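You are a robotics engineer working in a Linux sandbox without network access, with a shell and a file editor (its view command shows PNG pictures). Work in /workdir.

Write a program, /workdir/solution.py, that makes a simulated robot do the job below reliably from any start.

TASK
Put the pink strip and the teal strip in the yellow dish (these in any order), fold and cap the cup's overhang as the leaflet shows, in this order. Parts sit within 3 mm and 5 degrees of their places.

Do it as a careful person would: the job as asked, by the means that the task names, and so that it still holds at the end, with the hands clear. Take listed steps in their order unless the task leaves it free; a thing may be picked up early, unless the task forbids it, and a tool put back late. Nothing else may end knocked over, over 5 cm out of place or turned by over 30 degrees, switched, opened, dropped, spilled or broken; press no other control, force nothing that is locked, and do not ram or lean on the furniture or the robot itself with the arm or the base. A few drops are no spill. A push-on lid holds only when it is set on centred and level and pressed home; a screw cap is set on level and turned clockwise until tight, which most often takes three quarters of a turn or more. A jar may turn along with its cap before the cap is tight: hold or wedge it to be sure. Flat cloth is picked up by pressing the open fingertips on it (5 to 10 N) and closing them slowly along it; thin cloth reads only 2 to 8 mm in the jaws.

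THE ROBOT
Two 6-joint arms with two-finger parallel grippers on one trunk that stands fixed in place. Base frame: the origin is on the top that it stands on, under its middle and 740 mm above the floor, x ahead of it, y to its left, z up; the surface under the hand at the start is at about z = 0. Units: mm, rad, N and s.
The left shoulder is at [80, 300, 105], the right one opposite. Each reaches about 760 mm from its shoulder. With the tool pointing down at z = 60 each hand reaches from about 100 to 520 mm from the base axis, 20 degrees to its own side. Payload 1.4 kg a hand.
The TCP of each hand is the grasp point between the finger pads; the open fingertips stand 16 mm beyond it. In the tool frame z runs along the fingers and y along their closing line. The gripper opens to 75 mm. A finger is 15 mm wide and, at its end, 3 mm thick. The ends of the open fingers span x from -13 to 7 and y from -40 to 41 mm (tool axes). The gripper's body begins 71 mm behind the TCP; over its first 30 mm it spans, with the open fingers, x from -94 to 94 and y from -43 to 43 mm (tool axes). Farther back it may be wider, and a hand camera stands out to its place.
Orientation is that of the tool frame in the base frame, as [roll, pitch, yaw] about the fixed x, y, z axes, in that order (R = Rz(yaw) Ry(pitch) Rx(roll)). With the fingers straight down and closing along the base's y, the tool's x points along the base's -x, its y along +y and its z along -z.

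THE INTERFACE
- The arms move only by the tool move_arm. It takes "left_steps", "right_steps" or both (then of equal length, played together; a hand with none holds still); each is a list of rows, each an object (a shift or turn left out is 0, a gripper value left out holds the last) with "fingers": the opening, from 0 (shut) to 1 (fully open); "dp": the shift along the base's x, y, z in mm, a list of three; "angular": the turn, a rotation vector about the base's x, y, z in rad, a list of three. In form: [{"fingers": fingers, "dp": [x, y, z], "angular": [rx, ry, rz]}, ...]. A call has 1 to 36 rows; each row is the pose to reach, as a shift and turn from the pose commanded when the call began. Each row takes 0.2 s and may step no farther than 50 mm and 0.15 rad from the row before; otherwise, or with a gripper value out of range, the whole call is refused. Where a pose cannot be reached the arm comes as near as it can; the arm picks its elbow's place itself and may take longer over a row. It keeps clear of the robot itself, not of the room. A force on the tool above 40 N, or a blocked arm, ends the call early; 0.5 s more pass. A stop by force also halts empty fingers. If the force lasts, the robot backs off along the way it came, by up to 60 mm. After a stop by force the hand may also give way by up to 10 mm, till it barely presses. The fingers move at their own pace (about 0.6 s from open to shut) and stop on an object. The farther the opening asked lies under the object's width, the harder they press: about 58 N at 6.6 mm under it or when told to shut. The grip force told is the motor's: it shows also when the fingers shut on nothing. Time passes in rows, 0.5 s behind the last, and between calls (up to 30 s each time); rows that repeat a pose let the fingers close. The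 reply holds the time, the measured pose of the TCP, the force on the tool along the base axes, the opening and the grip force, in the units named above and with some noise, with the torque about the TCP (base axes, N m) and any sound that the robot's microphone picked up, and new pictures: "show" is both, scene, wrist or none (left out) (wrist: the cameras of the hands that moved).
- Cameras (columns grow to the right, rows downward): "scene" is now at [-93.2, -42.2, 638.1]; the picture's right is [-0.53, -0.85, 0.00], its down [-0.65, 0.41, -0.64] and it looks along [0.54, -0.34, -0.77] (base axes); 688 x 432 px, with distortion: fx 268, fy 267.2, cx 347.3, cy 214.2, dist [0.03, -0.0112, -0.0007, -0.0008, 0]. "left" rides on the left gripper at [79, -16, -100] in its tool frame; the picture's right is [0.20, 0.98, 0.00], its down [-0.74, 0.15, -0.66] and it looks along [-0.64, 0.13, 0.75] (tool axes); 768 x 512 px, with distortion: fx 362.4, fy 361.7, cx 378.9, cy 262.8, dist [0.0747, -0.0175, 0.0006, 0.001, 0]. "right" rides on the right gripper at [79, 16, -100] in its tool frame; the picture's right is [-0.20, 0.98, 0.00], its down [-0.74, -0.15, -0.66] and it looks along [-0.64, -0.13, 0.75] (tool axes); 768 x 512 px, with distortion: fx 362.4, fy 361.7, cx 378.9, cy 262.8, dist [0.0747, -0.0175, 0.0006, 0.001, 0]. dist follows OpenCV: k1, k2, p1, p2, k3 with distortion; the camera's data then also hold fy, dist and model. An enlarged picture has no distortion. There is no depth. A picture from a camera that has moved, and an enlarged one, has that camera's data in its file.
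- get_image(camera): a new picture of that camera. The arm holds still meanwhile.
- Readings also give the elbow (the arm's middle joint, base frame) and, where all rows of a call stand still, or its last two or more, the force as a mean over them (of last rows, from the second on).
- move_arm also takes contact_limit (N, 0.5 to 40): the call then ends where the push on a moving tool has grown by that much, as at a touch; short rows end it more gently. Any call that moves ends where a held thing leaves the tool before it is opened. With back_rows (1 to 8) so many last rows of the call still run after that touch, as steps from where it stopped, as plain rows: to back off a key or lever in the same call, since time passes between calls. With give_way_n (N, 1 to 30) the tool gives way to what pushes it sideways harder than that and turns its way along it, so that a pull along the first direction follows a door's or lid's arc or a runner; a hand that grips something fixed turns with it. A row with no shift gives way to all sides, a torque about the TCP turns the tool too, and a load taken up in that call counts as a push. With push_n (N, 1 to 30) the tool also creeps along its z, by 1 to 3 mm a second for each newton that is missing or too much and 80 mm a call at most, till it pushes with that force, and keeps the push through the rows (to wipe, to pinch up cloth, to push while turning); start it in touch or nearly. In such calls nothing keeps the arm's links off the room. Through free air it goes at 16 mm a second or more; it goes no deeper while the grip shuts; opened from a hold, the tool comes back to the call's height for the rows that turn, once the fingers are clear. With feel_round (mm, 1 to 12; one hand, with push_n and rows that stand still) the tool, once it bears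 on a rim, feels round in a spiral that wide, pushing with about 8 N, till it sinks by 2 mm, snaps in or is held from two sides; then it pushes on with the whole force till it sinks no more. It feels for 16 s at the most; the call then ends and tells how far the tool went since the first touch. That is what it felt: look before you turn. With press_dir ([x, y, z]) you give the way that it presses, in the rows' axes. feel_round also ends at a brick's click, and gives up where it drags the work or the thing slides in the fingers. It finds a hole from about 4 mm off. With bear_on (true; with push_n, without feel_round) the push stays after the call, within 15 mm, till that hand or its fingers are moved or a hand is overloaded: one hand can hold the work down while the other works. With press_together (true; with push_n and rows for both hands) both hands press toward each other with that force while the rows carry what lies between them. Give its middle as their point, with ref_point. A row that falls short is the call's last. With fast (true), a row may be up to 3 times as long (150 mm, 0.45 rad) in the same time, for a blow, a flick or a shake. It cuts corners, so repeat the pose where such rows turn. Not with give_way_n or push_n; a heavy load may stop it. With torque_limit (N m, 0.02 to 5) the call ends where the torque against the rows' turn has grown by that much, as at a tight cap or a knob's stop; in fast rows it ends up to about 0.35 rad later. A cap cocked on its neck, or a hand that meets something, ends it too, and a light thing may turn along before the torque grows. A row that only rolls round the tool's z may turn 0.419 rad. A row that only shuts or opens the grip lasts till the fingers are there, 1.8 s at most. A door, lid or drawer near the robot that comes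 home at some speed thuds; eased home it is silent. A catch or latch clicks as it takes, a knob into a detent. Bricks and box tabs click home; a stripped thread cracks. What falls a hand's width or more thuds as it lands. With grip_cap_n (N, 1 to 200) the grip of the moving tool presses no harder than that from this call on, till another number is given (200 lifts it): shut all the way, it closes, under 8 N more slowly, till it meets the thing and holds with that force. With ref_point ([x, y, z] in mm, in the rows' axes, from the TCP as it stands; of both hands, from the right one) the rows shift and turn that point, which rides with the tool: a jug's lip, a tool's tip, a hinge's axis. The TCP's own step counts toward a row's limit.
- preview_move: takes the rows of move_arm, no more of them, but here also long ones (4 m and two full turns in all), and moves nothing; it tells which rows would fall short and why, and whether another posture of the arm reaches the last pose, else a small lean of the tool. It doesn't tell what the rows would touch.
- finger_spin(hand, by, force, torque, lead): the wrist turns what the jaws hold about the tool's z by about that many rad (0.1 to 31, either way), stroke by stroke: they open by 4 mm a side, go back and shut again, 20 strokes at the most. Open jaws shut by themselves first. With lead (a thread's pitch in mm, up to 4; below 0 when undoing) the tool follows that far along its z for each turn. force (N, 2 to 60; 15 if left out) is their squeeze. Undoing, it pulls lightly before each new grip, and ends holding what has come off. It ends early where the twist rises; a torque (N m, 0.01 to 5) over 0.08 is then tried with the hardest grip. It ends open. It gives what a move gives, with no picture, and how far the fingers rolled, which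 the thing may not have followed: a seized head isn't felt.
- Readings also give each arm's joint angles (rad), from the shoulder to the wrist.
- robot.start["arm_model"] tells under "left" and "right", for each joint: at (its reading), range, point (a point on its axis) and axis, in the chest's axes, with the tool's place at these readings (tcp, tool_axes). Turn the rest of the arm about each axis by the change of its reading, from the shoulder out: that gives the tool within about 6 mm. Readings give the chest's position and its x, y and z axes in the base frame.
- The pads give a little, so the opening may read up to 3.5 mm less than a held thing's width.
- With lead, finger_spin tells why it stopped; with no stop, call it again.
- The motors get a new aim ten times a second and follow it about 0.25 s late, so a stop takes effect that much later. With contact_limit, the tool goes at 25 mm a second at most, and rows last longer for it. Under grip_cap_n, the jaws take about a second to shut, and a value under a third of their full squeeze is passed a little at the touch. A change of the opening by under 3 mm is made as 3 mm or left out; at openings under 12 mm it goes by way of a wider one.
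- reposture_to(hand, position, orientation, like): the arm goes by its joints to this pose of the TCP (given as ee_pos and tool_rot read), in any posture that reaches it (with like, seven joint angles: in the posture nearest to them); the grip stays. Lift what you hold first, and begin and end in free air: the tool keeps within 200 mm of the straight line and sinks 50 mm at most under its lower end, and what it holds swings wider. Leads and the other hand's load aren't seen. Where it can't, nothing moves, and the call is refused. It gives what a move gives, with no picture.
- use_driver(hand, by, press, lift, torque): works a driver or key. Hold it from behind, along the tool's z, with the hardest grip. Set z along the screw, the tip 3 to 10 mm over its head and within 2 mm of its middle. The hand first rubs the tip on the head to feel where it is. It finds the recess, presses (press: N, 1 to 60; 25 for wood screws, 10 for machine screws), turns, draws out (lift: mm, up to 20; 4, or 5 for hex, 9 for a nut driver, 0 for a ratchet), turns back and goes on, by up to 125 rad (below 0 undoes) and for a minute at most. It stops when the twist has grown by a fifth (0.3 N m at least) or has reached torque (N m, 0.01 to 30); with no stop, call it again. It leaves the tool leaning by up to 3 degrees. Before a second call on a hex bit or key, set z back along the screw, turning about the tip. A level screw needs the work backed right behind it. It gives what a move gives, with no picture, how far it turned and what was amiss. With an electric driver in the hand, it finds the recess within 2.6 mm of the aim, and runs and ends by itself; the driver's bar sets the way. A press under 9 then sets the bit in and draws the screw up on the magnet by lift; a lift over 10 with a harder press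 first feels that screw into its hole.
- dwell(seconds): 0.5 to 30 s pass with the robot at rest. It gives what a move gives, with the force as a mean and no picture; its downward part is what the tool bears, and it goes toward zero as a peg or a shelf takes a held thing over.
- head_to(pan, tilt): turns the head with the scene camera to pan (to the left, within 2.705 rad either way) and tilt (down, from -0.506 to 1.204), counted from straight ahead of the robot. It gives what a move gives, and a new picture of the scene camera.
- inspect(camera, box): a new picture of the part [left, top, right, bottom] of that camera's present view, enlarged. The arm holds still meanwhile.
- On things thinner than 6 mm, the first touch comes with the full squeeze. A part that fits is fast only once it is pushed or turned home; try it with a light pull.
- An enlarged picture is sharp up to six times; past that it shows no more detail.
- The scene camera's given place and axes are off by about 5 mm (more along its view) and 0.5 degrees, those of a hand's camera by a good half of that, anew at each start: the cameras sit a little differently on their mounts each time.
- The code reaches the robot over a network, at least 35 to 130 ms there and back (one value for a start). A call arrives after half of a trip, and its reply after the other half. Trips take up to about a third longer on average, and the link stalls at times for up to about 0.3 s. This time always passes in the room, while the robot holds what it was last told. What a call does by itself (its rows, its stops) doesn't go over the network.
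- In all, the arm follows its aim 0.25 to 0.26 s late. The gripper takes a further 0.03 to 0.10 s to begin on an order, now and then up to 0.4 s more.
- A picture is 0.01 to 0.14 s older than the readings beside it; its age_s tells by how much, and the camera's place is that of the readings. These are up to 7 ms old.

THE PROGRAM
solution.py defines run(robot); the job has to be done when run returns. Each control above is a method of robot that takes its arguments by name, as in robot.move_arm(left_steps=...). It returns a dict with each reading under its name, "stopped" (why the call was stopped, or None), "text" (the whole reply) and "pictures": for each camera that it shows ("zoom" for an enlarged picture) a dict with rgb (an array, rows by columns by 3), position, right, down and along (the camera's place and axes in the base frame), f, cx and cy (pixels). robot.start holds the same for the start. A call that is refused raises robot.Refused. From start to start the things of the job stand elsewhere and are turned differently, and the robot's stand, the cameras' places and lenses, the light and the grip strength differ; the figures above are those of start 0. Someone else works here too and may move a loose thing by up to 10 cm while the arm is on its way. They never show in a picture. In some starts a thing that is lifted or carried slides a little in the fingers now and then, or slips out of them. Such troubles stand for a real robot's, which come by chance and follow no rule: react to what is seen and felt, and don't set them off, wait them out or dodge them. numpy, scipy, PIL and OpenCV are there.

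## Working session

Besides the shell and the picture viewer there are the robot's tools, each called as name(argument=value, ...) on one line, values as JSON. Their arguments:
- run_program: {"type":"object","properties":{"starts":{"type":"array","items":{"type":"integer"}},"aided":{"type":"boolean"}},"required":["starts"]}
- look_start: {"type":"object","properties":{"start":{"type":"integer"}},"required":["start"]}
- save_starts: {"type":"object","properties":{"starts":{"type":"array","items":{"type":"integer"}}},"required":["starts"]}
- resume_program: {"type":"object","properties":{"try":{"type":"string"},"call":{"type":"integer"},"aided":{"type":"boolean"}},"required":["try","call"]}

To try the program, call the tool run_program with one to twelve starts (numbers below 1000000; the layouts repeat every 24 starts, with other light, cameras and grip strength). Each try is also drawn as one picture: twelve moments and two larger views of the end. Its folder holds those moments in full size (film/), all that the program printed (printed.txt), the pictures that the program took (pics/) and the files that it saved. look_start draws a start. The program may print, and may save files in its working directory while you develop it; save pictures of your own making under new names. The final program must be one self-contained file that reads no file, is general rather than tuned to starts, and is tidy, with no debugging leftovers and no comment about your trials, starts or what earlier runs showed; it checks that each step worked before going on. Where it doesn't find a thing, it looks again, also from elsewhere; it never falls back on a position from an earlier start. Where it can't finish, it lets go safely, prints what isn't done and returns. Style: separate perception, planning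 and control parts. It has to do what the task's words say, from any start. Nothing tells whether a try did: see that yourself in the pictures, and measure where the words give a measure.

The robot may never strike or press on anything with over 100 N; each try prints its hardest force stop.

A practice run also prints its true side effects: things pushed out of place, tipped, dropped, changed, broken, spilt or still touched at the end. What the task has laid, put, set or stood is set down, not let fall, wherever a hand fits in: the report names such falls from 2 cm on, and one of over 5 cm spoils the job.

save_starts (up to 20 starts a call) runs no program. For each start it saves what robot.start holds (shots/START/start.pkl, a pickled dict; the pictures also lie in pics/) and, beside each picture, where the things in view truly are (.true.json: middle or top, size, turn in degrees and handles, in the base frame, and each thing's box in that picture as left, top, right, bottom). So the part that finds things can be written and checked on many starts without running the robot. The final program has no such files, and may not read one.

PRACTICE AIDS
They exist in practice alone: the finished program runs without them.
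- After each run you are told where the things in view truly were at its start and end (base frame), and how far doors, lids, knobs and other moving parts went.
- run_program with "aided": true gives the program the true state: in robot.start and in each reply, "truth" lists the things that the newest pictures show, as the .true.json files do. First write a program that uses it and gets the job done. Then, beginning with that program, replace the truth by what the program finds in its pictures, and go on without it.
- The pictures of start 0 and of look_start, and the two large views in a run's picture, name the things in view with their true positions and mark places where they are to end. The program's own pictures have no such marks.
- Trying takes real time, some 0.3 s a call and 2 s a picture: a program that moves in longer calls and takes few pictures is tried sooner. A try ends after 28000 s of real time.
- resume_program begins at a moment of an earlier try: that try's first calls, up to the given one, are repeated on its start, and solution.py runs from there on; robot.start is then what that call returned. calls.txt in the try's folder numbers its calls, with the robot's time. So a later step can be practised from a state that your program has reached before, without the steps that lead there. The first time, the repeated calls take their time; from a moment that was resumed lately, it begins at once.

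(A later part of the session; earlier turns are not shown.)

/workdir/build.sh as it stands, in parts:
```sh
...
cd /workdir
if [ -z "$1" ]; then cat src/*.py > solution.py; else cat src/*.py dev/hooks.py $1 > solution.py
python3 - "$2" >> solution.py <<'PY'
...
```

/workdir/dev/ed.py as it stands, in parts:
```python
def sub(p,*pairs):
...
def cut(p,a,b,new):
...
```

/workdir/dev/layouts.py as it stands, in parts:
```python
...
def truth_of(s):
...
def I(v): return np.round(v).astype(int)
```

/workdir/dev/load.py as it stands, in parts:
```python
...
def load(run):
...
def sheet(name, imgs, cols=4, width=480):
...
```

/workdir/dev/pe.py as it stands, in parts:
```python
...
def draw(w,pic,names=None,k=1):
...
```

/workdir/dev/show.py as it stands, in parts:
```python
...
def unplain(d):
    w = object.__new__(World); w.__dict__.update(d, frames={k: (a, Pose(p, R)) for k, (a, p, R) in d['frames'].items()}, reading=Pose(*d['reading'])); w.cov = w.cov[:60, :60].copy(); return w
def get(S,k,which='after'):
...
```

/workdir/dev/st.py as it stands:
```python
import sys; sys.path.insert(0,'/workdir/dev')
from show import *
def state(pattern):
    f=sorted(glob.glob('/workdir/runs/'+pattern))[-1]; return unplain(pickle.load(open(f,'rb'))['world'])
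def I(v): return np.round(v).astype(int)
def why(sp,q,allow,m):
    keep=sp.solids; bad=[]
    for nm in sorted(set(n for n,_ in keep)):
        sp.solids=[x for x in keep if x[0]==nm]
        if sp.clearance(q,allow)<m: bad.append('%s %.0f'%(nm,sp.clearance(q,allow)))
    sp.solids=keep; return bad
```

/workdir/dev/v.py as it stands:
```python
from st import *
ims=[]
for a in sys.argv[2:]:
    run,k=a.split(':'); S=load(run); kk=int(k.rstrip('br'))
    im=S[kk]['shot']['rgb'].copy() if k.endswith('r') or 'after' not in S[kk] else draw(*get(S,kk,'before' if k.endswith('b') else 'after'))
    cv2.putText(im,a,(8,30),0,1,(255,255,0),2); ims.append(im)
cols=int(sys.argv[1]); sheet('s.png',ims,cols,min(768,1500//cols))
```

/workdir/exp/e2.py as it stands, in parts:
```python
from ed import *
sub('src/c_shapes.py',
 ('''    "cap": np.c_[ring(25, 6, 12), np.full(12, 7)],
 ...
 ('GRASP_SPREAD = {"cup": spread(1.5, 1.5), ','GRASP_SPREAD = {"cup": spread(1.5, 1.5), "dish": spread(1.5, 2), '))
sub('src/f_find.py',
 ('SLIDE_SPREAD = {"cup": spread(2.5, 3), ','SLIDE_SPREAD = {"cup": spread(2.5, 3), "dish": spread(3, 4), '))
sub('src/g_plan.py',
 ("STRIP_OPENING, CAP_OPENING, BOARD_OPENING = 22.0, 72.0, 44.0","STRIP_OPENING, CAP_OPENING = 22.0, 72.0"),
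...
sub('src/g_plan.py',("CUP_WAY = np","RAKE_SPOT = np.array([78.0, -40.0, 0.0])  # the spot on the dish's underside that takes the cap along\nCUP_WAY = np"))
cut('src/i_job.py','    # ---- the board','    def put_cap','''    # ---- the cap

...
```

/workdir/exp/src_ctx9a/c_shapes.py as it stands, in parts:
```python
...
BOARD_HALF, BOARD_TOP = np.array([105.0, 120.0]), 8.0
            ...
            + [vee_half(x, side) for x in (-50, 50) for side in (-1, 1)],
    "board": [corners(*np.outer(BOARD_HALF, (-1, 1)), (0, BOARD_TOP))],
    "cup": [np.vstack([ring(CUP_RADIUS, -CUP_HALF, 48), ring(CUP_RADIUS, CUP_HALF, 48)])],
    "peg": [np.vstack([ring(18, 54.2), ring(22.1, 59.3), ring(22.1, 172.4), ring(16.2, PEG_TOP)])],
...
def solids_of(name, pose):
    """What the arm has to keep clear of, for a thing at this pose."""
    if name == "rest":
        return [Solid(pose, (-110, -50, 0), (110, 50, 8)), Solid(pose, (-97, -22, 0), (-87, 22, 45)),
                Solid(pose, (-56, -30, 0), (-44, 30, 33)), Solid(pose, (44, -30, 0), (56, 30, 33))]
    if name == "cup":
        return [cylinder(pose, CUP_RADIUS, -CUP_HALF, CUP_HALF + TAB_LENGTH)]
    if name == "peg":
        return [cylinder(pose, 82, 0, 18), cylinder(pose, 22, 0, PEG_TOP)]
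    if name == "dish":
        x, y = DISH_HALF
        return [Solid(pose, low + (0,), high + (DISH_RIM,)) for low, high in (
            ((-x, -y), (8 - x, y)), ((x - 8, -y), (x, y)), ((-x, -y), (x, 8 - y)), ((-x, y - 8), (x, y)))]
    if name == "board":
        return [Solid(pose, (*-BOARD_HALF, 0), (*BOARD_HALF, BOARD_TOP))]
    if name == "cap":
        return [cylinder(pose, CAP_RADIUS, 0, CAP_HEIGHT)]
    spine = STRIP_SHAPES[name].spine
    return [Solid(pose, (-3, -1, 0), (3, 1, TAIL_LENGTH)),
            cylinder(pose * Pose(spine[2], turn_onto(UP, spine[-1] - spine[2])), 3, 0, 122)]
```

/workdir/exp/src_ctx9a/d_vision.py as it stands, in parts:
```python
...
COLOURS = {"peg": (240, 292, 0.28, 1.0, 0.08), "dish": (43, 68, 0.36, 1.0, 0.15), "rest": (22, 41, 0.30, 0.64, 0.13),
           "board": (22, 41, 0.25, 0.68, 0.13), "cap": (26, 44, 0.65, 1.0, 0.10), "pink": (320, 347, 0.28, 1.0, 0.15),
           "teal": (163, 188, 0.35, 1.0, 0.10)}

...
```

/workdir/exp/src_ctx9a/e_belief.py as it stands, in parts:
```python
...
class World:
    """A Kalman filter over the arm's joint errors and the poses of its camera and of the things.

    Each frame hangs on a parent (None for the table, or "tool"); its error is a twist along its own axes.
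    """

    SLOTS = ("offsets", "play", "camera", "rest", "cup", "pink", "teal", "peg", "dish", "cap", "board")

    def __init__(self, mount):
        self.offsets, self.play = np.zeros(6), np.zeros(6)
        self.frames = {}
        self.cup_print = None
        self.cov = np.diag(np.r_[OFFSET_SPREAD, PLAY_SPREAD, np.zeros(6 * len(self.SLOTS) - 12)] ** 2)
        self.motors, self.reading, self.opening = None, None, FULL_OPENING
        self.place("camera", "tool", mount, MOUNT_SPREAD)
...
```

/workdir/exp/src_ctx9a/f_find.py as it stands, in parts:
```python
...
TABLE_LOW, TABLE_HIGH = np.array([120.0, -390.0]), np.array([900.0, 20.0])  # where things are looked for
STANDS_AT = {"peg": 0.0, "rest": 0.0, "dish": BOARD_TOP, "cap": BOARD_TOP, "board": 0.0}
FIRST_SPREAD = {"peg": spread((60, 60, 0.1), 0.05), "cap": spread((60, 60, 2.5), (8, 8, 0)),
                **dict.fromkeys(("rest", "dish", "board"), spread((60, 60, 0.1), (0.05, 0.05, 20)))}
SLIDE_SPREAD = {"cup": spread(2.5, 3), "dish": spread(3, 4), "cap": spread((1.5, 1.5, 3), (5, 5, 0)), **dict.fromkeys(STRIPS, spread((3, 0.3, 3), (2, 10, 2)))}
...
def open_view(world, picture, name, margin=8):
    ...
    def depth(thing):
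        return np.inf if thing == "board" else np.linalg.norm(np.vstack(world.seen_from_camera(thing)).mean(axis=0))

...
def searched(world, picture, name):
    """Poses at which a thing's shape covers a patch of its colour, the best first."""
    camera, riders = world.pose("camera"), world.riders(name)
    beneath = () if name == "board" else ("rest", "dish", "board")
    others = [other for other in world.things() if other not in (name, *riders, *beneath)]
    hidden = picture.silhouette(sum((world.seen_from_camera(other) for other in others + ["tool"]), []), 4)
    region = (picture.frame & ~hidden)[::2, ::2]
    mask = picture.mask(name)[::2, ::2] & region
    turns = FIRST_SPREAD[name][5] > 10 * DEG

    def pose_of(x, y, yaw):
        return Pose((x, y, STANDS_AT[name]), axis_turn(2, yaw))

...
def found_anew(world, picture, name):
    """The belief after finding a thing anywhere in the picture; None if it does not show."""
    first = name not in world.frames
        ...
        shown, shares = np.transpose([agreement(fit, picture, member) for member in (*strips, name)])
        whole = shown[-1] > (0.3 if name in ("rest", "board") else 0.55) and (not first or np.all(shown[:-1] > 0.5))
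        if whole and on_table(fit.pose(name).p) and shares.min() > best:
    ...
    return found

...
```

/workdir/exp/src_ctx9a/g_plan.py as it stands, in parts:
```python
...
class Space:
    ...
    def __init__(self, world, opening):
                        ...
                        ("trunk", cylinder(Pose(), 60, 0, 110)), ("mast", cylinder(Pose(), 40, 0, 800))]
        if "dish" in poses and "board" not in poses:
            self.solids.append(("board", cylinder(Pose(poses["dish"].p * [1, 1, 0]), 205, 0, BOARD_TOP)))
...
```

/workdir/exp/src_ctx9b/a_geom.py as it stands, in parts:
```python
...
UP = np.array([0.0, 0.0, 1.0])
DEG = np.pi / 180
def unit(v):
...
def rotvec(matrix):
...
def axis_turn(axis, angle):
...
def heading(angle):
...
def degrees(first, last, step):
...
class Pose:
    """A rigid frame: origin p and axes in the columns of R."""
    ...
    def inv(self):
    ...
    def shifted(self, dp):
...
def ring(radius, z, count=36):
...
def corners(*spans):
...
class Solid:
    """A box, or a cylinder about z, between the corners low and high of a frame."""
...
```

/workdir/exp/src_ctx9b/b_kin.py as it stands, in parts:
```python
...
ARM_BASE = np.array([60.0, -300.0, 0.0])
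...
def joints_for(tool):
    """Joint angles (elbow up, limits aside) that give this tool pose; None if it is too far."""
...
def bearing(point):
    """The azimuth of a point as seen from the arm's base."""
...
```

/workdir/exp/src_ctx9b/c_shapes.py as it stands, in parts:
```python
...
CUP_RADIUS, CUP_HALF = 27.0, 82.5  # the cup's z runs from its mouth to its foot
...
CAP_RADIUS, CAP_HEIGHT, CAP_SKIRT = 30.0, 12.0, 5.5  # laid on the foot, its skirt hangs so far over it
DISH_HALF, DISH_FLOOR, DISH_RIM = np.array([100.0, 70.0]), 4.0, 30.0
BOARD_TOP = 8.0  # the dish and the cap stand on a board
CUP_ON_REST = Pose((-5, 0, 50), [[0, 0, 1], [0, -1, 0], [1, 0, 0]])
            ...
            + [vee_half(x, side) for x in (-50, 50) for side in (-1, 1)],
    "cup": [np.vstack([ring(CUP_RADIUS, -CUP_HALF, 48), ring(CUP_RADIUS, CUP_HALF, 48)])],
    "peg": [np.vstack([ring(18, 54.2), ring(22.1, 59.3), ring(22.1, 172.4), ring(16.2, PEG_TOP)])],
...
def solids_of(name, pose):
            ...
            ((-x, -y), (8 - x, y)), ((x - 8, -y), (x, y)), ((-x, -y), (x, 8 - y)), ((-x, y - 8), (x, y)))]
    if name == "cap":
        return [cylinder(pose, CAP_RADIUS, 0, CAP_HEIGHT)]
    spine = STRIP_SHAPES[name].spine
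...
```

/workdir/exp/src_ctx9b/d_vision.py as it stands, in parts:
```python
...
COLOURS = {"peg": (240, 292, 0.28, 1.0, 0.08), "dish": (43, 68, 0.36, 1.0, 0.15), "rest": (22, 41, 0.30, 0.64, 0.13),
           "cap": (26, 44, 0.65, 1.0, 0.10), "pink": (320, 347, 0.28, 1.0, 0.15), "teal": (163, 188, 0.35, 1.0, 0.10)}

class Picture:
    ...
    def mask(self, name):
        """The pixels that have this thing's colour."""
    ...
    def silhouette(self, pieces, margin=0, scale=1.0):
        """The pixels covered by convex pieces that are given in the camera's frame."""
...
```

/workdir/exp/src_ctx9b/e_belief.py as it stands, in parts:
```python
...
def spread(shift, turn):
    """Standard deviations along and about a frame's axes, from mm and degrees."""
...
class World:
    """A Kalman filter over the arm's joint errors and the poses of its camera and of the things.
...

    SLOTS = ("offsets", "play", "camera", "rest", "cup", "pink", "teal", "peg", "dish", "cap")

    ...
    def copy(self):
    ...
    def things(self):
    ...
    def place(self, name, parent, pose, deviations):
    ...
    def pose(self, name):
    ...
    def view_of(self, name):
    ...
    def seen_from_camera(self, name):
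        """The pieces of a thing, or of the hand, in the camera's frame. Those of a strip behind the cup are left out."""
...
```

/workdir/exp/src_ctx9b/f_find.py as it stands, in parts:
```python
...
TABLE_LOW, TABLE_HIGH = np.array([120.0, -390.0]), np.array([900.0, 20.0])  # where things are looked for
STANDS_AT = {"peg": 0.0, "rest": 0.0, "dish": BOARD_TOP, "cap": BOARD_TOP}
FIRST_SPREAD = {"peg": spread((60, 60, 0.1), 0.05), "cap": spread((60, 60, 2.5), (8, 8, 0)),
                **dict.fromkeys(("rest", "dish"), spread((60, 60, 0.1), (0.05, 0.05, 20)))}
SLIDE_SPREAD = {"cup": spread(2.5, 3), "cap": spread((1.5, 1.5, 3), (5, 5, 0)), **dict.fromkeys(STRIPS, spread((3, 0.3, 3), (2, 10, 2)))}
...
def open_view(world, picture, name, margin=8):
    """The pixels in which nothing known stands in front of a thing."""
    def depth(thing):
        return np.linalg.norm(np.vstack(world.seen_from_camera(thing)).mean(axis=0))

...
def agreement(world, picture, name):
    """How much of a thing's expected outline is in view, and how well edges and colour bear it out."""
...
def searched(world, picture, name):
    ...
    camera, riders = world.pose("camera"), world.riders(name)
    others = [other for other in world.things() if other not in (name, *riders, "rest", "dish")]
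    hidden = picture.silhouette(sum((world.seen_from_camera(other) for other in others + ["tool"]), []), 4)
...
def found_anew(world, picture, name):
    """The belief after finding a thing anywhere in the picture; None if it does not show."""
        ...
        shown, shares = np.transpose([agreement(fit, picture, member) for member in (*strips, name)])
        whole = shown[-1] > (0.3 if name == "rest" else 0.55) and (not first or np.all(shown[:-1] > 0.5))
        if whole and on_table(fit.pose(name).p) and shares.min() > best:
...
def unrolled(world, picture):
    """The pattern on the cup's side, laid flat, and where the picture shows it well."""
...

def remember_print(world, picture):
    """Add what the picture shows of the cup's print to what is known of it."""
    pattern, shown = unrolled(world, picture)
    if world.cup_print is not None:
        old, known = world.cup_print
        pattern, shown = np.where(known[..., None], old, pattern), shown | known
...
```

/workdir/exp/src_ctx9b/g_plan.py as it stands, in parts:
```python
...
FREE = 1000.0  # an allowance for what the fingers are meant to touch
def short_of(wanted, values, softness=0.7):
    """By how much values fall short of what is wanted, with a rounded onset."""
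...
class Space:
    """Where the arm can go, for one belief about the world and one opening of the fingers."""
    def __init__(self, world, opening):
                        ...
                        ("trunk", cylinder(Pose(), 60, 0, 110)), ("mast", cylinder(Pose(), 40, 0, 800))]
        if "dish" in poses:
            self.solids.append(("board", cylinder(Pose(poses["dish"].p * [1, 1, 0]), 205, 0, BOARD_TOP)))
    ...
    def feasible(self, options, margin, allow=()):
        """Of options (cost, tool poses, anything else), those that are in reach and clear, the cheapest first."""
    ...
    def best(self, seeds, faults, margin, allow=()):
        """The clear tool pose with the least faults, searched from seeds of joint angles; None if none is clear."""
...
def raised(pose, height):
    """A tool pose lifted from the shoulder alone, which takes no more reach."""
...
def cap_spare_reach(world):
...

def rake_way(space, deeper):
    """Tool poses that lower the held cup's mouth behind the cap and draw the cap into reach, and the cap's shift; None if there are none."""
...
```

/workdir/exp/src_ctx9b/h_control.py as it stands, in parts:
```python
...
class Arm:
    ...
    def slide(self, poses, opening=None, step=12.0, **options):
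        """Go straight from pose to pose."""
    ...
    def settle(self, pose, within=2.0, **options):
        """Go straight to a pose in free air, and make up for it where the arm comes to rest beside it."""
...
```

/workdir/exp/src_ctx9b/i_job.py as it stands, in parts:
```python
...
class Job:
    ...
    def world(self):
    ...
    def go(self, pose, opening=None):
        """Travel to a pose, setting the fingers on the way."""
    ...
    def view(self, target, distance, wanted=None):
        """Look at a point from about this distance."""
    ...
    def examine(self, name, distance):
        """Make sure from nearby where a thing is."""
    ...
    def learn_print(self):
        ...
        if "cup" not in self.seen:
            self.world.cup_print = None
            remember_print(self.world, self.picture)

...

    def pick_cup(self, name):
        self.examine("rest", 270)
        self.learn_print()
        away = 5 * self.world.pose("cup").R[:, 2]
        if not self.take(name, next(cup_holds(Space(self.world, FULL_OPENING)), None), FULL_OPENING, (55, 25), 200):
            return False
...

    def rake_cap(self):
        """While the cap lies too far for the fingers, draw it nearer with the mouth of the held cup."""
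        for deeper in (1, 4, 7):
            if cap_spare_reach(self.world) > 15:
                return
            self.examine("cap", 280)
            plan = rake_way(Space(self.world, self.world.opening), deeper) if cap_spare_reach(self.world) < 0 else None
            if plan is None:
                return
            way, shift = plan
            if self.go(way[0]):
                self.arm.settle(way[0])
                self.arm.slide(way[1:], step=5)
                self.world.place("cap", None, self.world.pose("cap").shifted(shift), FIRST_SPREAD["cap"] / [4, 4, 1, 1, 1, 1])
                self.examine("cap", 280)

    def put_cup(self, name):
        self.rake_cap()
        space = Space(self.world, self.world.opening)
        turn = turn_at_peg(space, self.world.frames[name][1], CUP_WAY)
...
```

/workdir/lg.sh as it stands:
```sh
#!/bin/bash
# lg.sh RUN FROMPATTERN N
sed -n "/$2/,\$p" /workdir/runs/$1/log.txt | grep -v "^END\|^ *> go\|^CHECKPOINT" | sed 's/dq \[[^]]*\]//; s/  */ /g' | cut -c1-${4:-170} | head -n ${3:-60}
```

View /workdir/view/s.png

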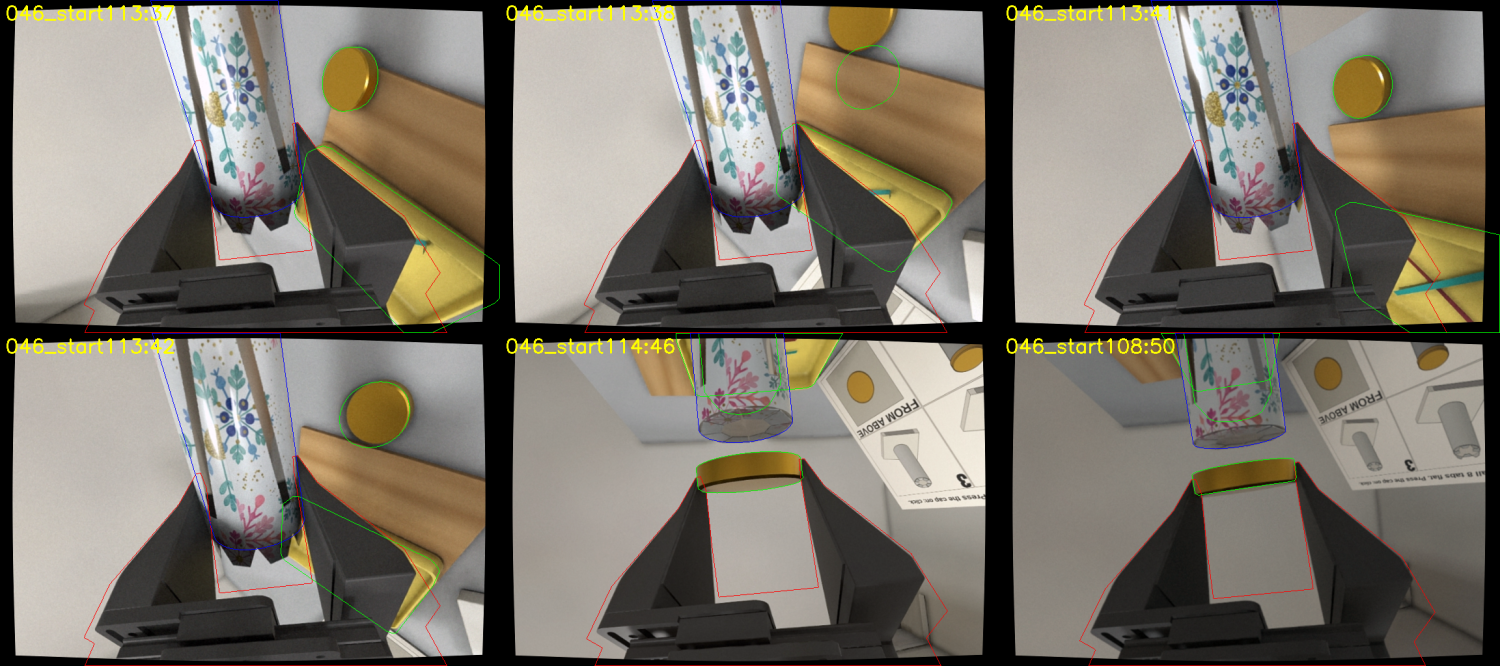

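```bash
cd /workdir && ./lg.sh 046_start113 "pick_cap" 64 130 | sed 's/ t[0-9]* r/ r/' | grep -v "examine\|reach cap\|< reach\|< take\|< pick"; grep -c "pick_cap cap" runs/046_start113/log.txt
```

```text
 > pick_cap cap
 #149 r31 p [ 650.6 -285.3 118.7] w 0.0/39 F [1. 0. 0.] off [ 0.1 -2. -1.4] 
 pic 56 #150 cap(3.9,0.4) 
 > take cap 72.0 25
 #151 r25 p [ 670.6 -309.8 56.1] w 72.0/0 F [ 3. 0. -0.] off [-0.3 -1.2 -1. ] 
 pic 57 #152 cap(4.9,2.0) 
 #153 r2 p [ 671.7 -306.6 56.5] w 72.0/0 F [-5. -1. -0.] off [ 0.7 -1.2 1. ] 
 pic 58 #154 cap(2.1,0.7) 
 #155 r5 p [ 686.9 -306.2 38.9] w 72.0/0 F [-3. 0. 2.] off [ 0.2 -1.5 -0.2] 
 pic 59 #156 cap(2.4,0.6) 
 #157 r4 p [ 705. -306.1 32.7] w 72.0/0 F [-5. 0. 2.] off [ 6. -1.8 6.1] 
 > back_off 40
 #158 r5 p [ 674.1 -306.4 56.9] w 72.0/0 F [7. 0. 1.] off [-1.2 -1.1 -2.8] 
 > pick_cap cap
 #159 r25 p [ 652.3 -281.9 118.8] w 72.0/0 F [-3. 0. -1.] off [ 0.6 -0.6 -0.7] 
 pic 60 #160 cap(3.3,0.3) 
 > take cap 72.0 25
 #161 r25 p [ 670.8 -308.4 55.3] w 72.0/0 F [0. 0. 0.] off [-0.7 -1.5 -1.6] 
 pic 61 #162 cap(5.1,1.2) 
 #163 r2 p [ 671.5 -307.2 55.5] w 72.0/0 F [-4. 1. 0.] off [ 0.4 -2.1 0.1] 
 pic 62 #164 cap(1.2,0.4) 
 #165 r5 p [ 687.3 -305.4 39.7] w 72.0/0 F [-4. -0. -1.] off [ 0.7 -1.1 -0.1] 
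 pic 63 #166 cap(2.0,0.4) 
 #167 r4 p [ 702.6 -306.4 32.6] w 72.0/0 F [-8. 1. 2.] off [ 3.4 -2. 5.2] 
 #168 r2 p [ 704.4 -305.2 32.1] w 72.0/0 F [2. 0. 3.] off [ 7.4 -1.3 7.9] 
 > back_off 40
 #169 r5 p [ 675.5 -305.8 56. ] w 72.0/0 F [3. 0. 0.] off [ 0.5 -1.6 -3.6] 
 > pick_cap cap
 #170 r27 p [ 651.8 -282. 118.7] w 72.0/0 F [-6. 0. -2.] off [-0.3 -0.8 -1.5] 
 pic 64 #171 cap(3.5,0.4) 
 > take cap 72.0 25
 #172 r25 p [ 671.8 -308.5 55.1] w 72.0/0 F [3. 0. 1.] off [ 0. -1.8 -2.2] 
 pic 65 #173 cap(4.4,0.9) 
 #174 r2 p [ 672. -306.7 55.6] w 72.0/0 F [-4. 1. 0.] off [ 0.8 -1.6 -0.7] 
 pic 66 #175 cap(1.2,0.3) 
 #176 r5 p [ 687.5 -306.4 41.4] w 72.0/0 F [-6. -0. -1.] off [ 0.7 -2.3 0.8] 
 pic 67 #177 cap(2.1,0.4) 
 #178 r5 p [ 701.3 -305.5 32.5] w 72.0/0 F [-7. -0. 3.] off [ 2.3 -1.8 5.3] 
 #179 r2 p [ 704.3 -305.2 32.3] w 72.0/0 F [-10. -1. 2.] off [ 6.3 -1.2 8.3] 
 > back_off 40
 #180 r5 p [ 673.9 -304.8 57.2] w 72.0/0 F [ 8. -0. 0.] off [-0.7 -1.1 -2.4] 
 > pick_cap cap
 #181 r25 p [ 652.6 -281.7 119.5] w 72.0/0 F [-6. 1. -2.] off [ 0.7 -0.9 -0.2] 
 pic 68 #182 cap(3.8,0.4) 
 > take cap 72.0 25
 #183 r25 p [ 670.9 -308.5 55.1] w 72.0/0 F [-2. -0. 0.] off [-0.7 -2.1 -1.4] 
 pic 69 #184 cap(4.7,0.8) 
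12
```

```bash
cd /workdir && export PYTHONPATH=$PYTHONPATH:dev && python3 - <<'E'
from layouts import *
for n in range(24):
    T=truth_of(n)
    if 'small pine board' not in T: print(n,'no board'); continue
    b=T['small pine board']; B=Pose([*b['centre'][:2],0],axis_turn(2,b['yaw']*DEG)).inv(); c=T['gold foot cap']; d=T['yellow dish']
    print(n,b.get('size'),'yaw',b['yaw'],'cap',I(B(c['centre'])),c.get('size'),{k:v for k,v in c.items() if 'tilt' in k or 'lean' in k},'dish',I(B(d['centre']))[:2],d['yaw']-b['yaw'],'R',I(np.linalg.norm(c['centre'][:2]-ARM_BASE[:2])))
E
```

```text
0 [210.0, 240.0, 8.0] yaw -2.0 cap [ -55 -102   14] [60.0, 60.0, 12.0] {'tilt': 0} dish [ 0 46] 0.0 R 610
1 [210.0, 240.0, 8.0] yaw 7.0 cap [  10 -116   14] [60.0, 60.0, 12.0] {'tilt': 0} dish [-24  39] 16.0 R 649
2 [210.0, 240.0, 8.0] yaw -6.0 cap [ -70 -102   14] [60.0, 60.0, 12.0] {'tilt': 0} dish [ 0 45] 0.0 R 532
3 [210.0, 240.0, 8.0] yaw -23.0 cap [ 56 -85  14] [60.0, 60.0, 12.0] {'tilt': 0} dish [ 0 46] 0.0 R 689
4 [210.0, 240.0, 8.0] yaw 5.0 cap [ -28 -106   14] [60.0, 60.0, 12.0] {'tilt': 0} dish [-1 46] 0.0 R 674
5 [210.0, 240.0, 8.0] yaw -26.0 cap [ -66 -106   14] [60.0, 60.0, 12.0] {'tilt': 0} dish [ 0 47] 0.0 R 556
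6 [210.0, 240.0, 8.0] yaw 4.0 cap [ -71 -109   14] [60.0, 60.0, 12.0] {'tilt': 0} dish [ 0 45] 0.0 R 580
7 no board
8 [210.0, 240.0, 8.0] yaw -2.0 cap [ 36 -80  14] [60.0, 60.0, 12.0] {'tilt': 0} dish [ 0 46] 0.0 R 745
9 [210.0, 240.0, 8.0] yaw -5.0 cap [  76 -111   14] [60.0, 60.0, 12.0] {'tilt': 0} dish [ 0 46] 0.0 R 744
10 [210.0, 240.0, 8.0] yaw 8.0 cap [-58 -92  14] [60.0, 60.0, 12.0] {'tilt': 0} dish [ 0 46] 0.0 R 558
11 [210.0, 240.0, 8.0] yaw -16.0 cap [ 15 -96  14] [60.0, 60.0, 12.0] {'tilt': 0} dish [ 0 46] 0.0 R 701
12 no board
13 [210.0, 240.0, 8.0] yaw -4.0 cap [ 51 -83  14] [60.0, 60.0, 12.0] {'tilt': 0} dish [ 0 46] 0.0 R 704
14 [210.0, 240.0, 8.0] yaw -22.0 cap [-58 -78  14] [60.0, 60.0, 12.0] {'tilt': 0} dish [ 0 45] 0.0 R 594
15 [210.0, 240.0, 8.0] yaw -10.0 cap [ -69 -124   13] [60.0, 60.0, 12.0] {'tilt': 14} dish [ 0 47] 0.0 R 574
16 [210.0, 240.0, 8.0] yaw -9.0 cap [ 79 -84  14] [60.0, 60.0, 12.0] {'tilt': 0} dish [ 0 46] 0.0 R 696
17 [210.0, 240.0, 8.0] yaw 1.0 cap [  91 -101   13] [60.0, 60.0, 12.0] {'tilt': 14} dish [ 0 46] 0.0 R 721
18 [210.0, 240.0, 8.0] yaw 0.0 cap [ -84 -130   11] [60.0, 60.0, 12.0] {'tilt': 10} dish [-30  52] 98.0 R 546
19 [210.0, 240.0, 8.0] yaw -14.0 cap [ 56 -76  14] [60.0, 60.0, 12.0] {'tilt': 0} dish [ 0 45] 0.0 R 689
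20 [210.0, 240.0, 8.0] yaw -11.0 cap [ 52 -75  14] [60.0, 60.0, 12.0] {'tilt': 0} dish [ 0 46] 0.0 R 756
21 [210.0, 240.0, 8.0] yaw -28.0 cap [-43 -94  14] [60.0, 60.0, 12.0] {'tilt': 0} dish [ 0 47] 0.0 R 626
22 [210.0, 240.0, 8.0] yaw -13.0 cap [   9 -109   14] [60.0, 60.0, 12.0] {'tilt': 0} dish [ 0 46] 0.0 R 638
23 [210.0, 240.0, 8.0] yaw -22.0 cap [  54 -107   14] [60.0, 60.0, 12.0] {'tilt': 0} dish [ 0 46] 0.0 R 689
```

```bash
cd /workdir && export PYTHONPATH=$PYTHONPATH:dev && python3 - <<'E'
from ed import *
G='src/g_plan.py'; J='src/i_job.py'
sub(G,('if "dish" in poses:','if "dish" in poses and "board" not in poses:'))
cut(G,'def rake_way',None,'''def cap_shift(world):
    """The shift that brings the cap into reach, clear of the dish and of the board's edge; None if it needs none."""
    cap, spare = world.pose("cap").p, cap_spare_reach(world)
    board, dish = (Solid(world.pose(name), (*-half, -500), (*half, 500)) for name, half in (("board", BOARD_HALF), ("dish", DISH_HALF)))
    beside = board.distance(cap[None])[0]
    if spare > 0 and not 25 < beside < 45:
        return None
    turns = degrees(-30, 30, 5)
    shifts = np.array([min(spare - 25, -35) / np.cos(turn) * heading(bearing(cap) + turn) for turn in turns])
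    room = board.distance(cap + shifts) - 20 if beside > 20 else -board.distance(cap + shifts)
    return shifts[np.argmin(short_of(35, room) + 2 * short_of(55, dish.distance(cap + shifts)) + 10 * np.abs(turns))]


def rake_way(space, shift, deeper):
    """Tool poses that lower the held cup's mouth behind the cap and draw it along by a shift; None if there are none."""
    cap, hold, options = space.world.pose("cap").p, space.world.frames["cup"][1], []
    beside = np.max(np.abs(space.world.pose("board").inv()(cap)[:2]) - BOARD_HALF) > 20
    facing, pull = hold.R.T @ UP, unit(shift)
    upright = Pose((CUP_RADIUS, 0, CUP_HALF), axis_turn(2, -np.arctan2(facing[1], facing[0])))  # it stands on the near point of its rim
    for turn, tilt, gap in itertools.product(degrees(-10, 10, 5), degrees(0, 35, 5), (18, 13, 8)):
        ahead = bearing(cap) + turn
        mouth = np.r_[cap[:2], (0 if beside else BOARD_TOP) - deeper] - (CAP_RADIUS + CUP_RADIUS + gap) * pull
        tool = Pose(mouth - CUP_RADIUS * heading(ahead), axis_turn(2, ahead) @ axis_turn(1, -tilt)) * upright * hold.inv()
        if joints_for(tool) is not None:
            end = tool.shifted(shift + gap * pull)
            options.append((2 * abs(turn) + tilt - gap / 20, [raised(tool, 45), tool, end, raised(end.shifted(-10 * pull), 45)]))
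    return next((way for _, way in space.feasible(options, 8, dict.fromkeys(("cap", "board", "table"), FREE))), None)
''')
sub('src/c_shapes.py',('''    "cup": [np.vstack([ring(CUP''','''    "board": [corners(*np.outer(BOARD_HALF, (-1, 1)), (0, BOARD_TOP))],
    "cup": [np.vstack([ring(CUP'''),('''    if name == "cap":
''','''    if name == "board":
        return [Solid(pose, (*-BOARD_HALF, 0), (*BOARD_HALF, BOARD_TOP))]
    if name == "cap":
'''),('BOARD_TOP = 8.0  # the dish and the cap stand on a board','BOARD_HALF, BOARD_TOP = np.array([105.0, 120.0]), 8.0  # the dish and the cap stand on the board'))
sub('src/d_vision.py',('''"cap": (26, 44, 0.65, 1.0, 0.10), "pink": (320, 347, 0.28, 1.0, 0.15), "teal"''','''"board": (22, 41, 0.25, 0.68, 0.13), "cap": (26, 44, 0.65, 1.0, 0.10), "pink": (320, 347, 0.28, 1.0, 0.15),
           "teal"'''))
sub('src/e_belief.py',(', "cap")',', "cap", "board")'))
F='src/f_find.py'
sub(F,(', "cap": BOARD_TOP}',', "cap": BOARD_TOP, "board": 0.0}'),('("rest", "dish"), spread','("rest", "dish", "board"), spread'),
('''        return np.linalg.norm(np.vstack(world.seen''','''        return np.inf if thing == "board" else np.linalg.norm(np.vstack(world.seen'''),('''    others = [other for other in world.things() if other not in (name, *riders, "rest", "dish")]''','''    beneath = () if name == "board" else ("rest", "dish", "board")
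    others = [other for other in world.things() if other not in (name, *riders, *beneath)]'''),('0.3 if name == "rest" else 0.55','0.3 if name in ("rest", "board") else 0.55'))
sub(F,('''def remember_print(world, picture):
    """Add what the picture shows of the cup's print to what is known of it."""
    pattern, shown = unrolled(world, picture)
    if world.cup_print is not None:
''','''def remember_print(world, picture, afresh=False):
    """Add what the picture shows of the cup's print to what is known of it, or put it in its stead."""
    pattern, shown = unrolled(world, picture)
    if not afresh:
'''))
sub(J,('''            self.world.cup_print = None
            remember_print(self.world, self.picture)''','''            remember_print(self.world, self.picture, afresh=True)'''))
cut(J,'    def rake_cap','    def put_cup','''    def rake_cap(self):
        """Where the cap lies too far for the fingers, draw it nearer with the mouth of the held cup."""
        for deeper in (1, 3, 5, 7):
            self.examine("cap", 280)
            shift = cap_shift(self.world)
            way = None if shift is None else rake_way(Space(self.world, self.world.opening), shift, deeper)
            if way is None:
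                return
            if self.go(way[0]):
                self.arm.settle(way[0])
                self.arm.slide(way[1:], step=5)
                self.world.place("cap", None, self.world.pose("cap").shifted(shift), spread((15, 15, 3), (8, 8, 0)))

''')
sub(J,('''        self.rake_cap()
''','''        if "board" in self.world.frames and cap_spare_reach(self.world) < 15:
            self.rake_cap()
'''),('''    def pick_cup(self, name):
''','''    def pick_cup(self, name):
        for distance in (380, 440, 320):
            if "board" not in self.world.frames and cap_spare_reach(self.world) < 15:
                self.view((self.world.pose("cap").p + 2 * self.world.pose("dish").p) / 3, distance, "board")
'''))
sub('dev/hooks.py',("w.cov = w.cov[:60, :60].copy()","w.cov = np.pad(w.cov, (0, 6 * len(World.SLOTS) - len(w.cov)))"))
sub('dev/show.py',("w.cov = w.cov[:60, :60].copy()","w.cov = np.pad(w.cov, (0, 6 * len(World.SLOTS) - len(w.cov)))"))
E
grep -n '"cap")\|"cap", "board")' src/e_belief.py; ./build.sh exp/all.py; cat > exp/t_board.py <<'E'
from st import *
import json
for run in sorted(glob.glob('/workdir/runs/046_*')):
    run=run.split('/')[-1]; S=load(run); o=[]
    for k in range(len(S)):
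        if 'after' not in S[k]: continue
        w,p=get(S,k)
        if 'dish' in w.frames and 'cap' in w.frames and agreement(w,p,'dish')[0]>0.6 and k<30:
            f=found_anew(w,p,'board')
            o.append('%d:%s'%(k,'-' if f is None else '%s%+.0f'%(I((f.pose('dish').inv()*f.pose('board')).p[:2]),rotvec((f.pose('dish').inv()*f.pose('board')).R)[2]/DEG)))
    print(run,' '.join(o[:7]))
E
python3 exp/t_board.py
```

```text
30:    SLOTS = ("offsets", "play", "camera", "rest", "cup", "pink", "teal", "peg", "dish", "cap", "board")
046_start104 2:- 4:[  0 -47]-0 11:[  2 -46]-0 20:[  1 -46]-0
046_start105 1:[  1 -48]-0 2:- 4:[  1 -47]-0 11:[  1 -45]-0 20:[  1 -45]-0
046_start107 1:[ -1 -50]-1 3:[  0 -48]-1 10:- 19:-
046_start108 2:- 3:[  1 -78]+0 10:- 14:- 15:- 19:-
046_start109 1:[  1 -48]-1 2:- 3:[  1 -46]-0 4:- 10:[  2 -46]+0 19:-
046_start111 1:[  1 -49]-0 2:- 4:[  0 -52]+0 11:[  2 -46]+0 20:[  2 -46]+0 23:[  0 -48]+0
046_start113 16:[ -4 -84]-2 17:[ -1 -69]-2 28:-
046_start114 1:[57 22]+82 2:[56 22]+81 3:[56 23]+81 10:- 19:-
046_start115 1:[  2 -49]-0 2:- 3:[  1 -47]-0 10:[ 17 -60]+90 19:[  2 -46]+0
046_start99 1:[  1 -50]-0 3:[  1 -47]-0 10:- 19:-
```

```bash
cd /workdir && export PYTHONPATH=$PYTHONPATH:dev && python3 - <<'E'
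from st import *
ims=[]
for run,k in (('046_start108',3),('046_start108',10),('046_start113',16),('046_start113',17),('046_start113',28),('046_start107',10)):
    S=load(run); w,p=get(S,k); f=found_anew(w,p,'board'); im=draw(f or w,p); m=p.mask('board'); im[m]=im[m]*0.6+np.array([100,0,0]); ims.append(im)
sheet('s.png',ims,3,500)
E
./lg.sh 046_start113 "survey" 40 130 | grep -v "^ #"
```

```text
> survey
 pic 0 #0 
 pic 1 #4 dish(new) 
 pic 2 #7 dish(6.5,0.8) peg(new) 
 pic 3 #9 dish(4.0,0.9) peg(2.5,0.9) 
 pic 4 #11 dish(5.0,0.4) 
 > search rest
 pic 5 #13 dish(1.2,0.2) peg(1.1,0.2) rest(new) pink(new) teal(new) 
 > search cap
 pic 6 #15 dish(1.8,0.1) peg(1.4,0.1) rest(0.9,0.3) pink(0.8,0.3) teal(0.9,0.2) 
 pic 7 #17 dish(4.3,0.6) peg(3.6,0.7) rest(2.9,0.6) pink(2.0,0.6) teal(2.3,1.0) 
 pic 8 #19 dish(5.3,0.5) 
 pic 9 #21 dish(2.1,0.1) peg(2.0,0.2) 
 pic 10 #23 dish(1.6,0.1) peg(1.1,0.1) rest(0.7,0.1) pink(0.6,0.6) 
 pic 11 #25 peg(2.2,0.2) cap(new) 
> move pink
 > pick_strip pink
 > examine rest 270
 pic 12 #27 dish(12.4,1.2) rest(28.4,1.1) cap(3.9,1.3) MISSED {'pink', 'teal'}
 > take pink 22.0 200
 > reach pink 22.0
 pic 13 #29 dish(8.5,1.4) peg(2.8,1.3) rest(5.9,1.3) pink(7.8,0.7) cap(10.0,0.9) MISSED {'cup', 'teal'}
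 pic 14 #31 dish(3.3,0.3) peg(2.0,0.4) rest(1.2,0.3) pink(1.6,0.3) cap(3.4,0.4) MISSED {'cup', 'teal'}
```

View /workdir/view/s.png

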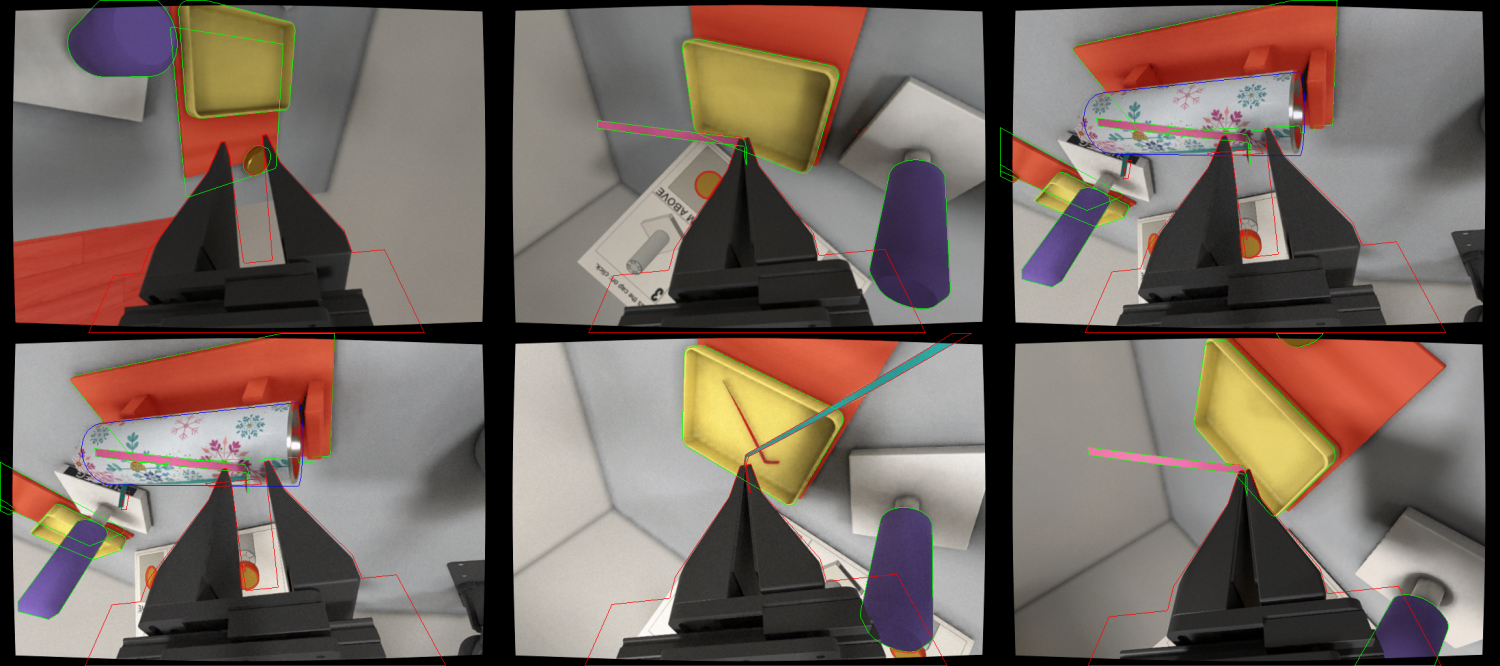

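```bash
cd /workdir && export PYTHONPATH=$PYTHONPATH:dev && python3 dev/v.py 3 046_start113:5 046_start113:10 046_start113:11 046_start113:12b 046_start113:12 046_start113:14; python3 - <<'E'
from st import *
S=load('046_start113')
for k in (5,7,10,11,12,13,14,20,21,22):
    w,p=get(S,k); print(k,I(w.pose('rest').p),I(w.pose('peg').p),I(w.pose('dish').p),(w.offsets/DEG).round(1),I(w.frames['camera'][1].p))
E
```

```text
5 [ 241 -156    0] [ 470 -120    0] [ 678 -100    8] [ 0.   0.1 -0.3  1.7 -1.7  1.2] [  77   16 -100]
7 [ 240 -157    0] [ 469 -120    0] [676 -99   8] [ 0.  -0.  -0.2  1.8 -1.7  0.9] [  77   16 -100]
10 [ 238 -157    0] [ 468 -119    0] [674 -98   8] [ 0.  -0.1 -0.3  2.  -1.9  0.7] [  77   16 -100]
11 [ 239 -157    0] [ 468 -120    0] [675 -98   8] [ 0.  -0.1 -0.3  2.  -1.8  0.8] [  77   16 -100]
12 [ 213 -136    0] [ 466 -119    0] [681 -89   8] [ 0.  -0.  -0.7  2.6 -2.1  0.8] [  77   15 -100]
13 [ 214 -141    0] [ 470 -120    0] [678 -98   8] [ 0.   0.4 -0.9  2.3 -1.6  1.2] [  77   15 -100]
14 [ 214 -142    0] [ 470 -120    0] [678 -98   8] [ 0.   0.5 -0.9  2.3 -1.6  1.1] [  76   15 -100]
20 [ 213 -143    0] [ 470 -121    0] [ 676 -100    8] [ 0.   0.4 -0.8  2.2 -1.5  1. ] [  76   16 -101]
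21 [ 213 -143    0] [ 470 -121    0] [ 676 -100    8] [ 0.   0.4 -0.8  2.2 -1.5  1. ] [  76   16 -101]
22 [ 213 -143    0] [ 470 -121    0] [ 676 -100    8] [ 0.   0.3 -0.7  2.2 -1.5  1. ] [  76   16 -101]
```

View /workdir/view/s.png

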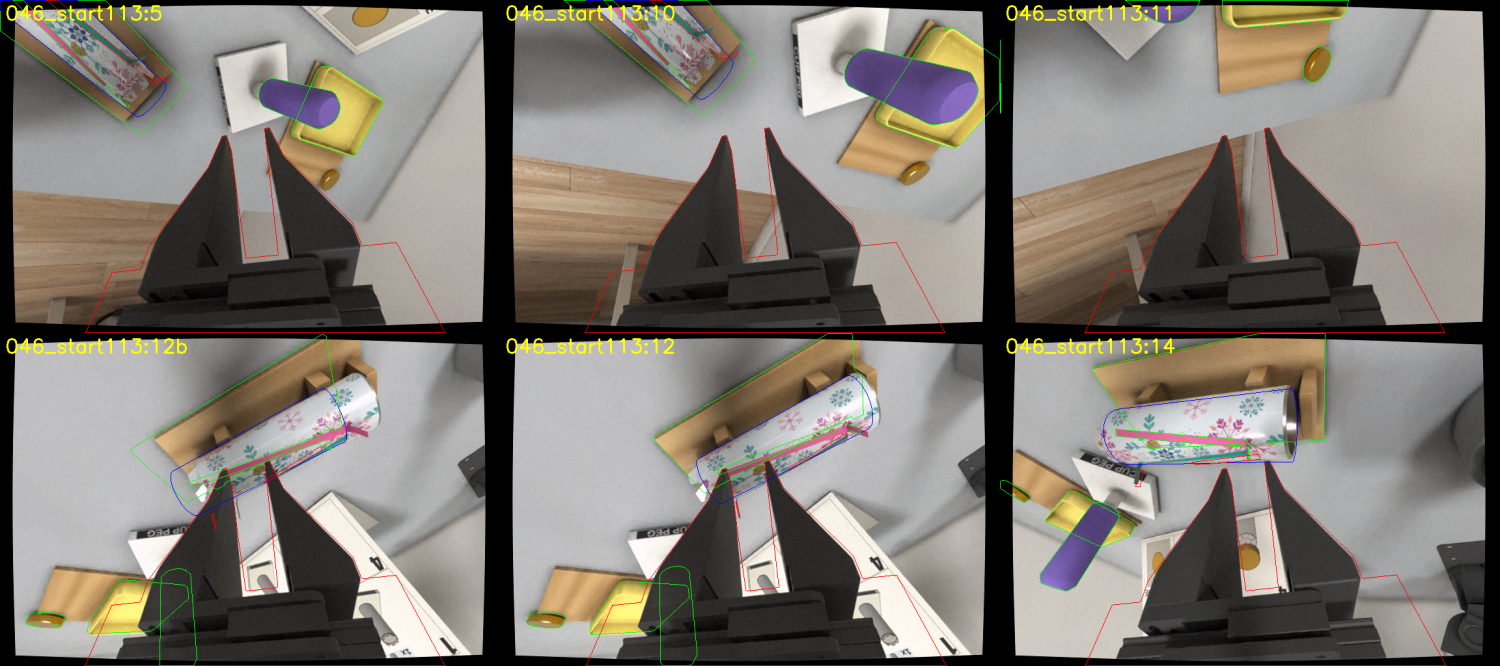

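```bash
cd /workdir && export PYTHONPATH=$PYTHONPATH:dev && python3 - <<'E'
from ed import *
sub('src/i_job.py',('self.view((self.world.pose("cap").p + 2 * self.world.pose("dish").p) / 3, distance, "board")','self.view(self.world.pose("cap").p, distance, "board")'),('(380, 440, 320)','(400, 460, 340)'))
from st import *
ims=[]
for run in sorted(glob.glob('/workdir/runs/046_*'))+['045_start20']:
    run=run.split('/')[-1]; S=load(run); best=None
    for k in range(len(S)):
        if 'after' not in S[k]: continue
        w=unplain(S[k]['after'])
        if 'dish' in w.frames and 'teal' not in w.frames and 'cup' in w.frames:
            w,p=get(S,k); sh=p.silhouette(w.seen_from_camera('dish')); v=w.view_of('dish'); sc=(sh&open_view(w,p,'dish')).sum()*agreement(w,p,'dish')[0]**2
            if best is None or sc>best[0]: best=(sc,k,sh,p)
    _,k,sh,p=best; ys,xs=np.nonzero(sh); cx,cy=int(xs.mean()),int(ys.mean()); r=int(max(np.ptp(xs),np.ptp(ys))*0.6)
    im=cv2.getRectSubPix(np.clip(p.rgb,0,255).astype(np.uint8),(2*r,2*r),(cx,cy)); im=cv2.resize(im,(360,360),interpolation=cv2.INTER_CUBIC); cv2.putText(im,run[-3:]+':%d'%k,(8,30),0,1,(255,0,0),2); ims.append(im)
ims.append(ims[0]*0)
cv2.imwrite('/workdir/view/s.png',np.vstack([np.hstack(ims[i:i+4]) for i in (0,4,8)])[...,::-1])
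E
```

```text
(no output)
```

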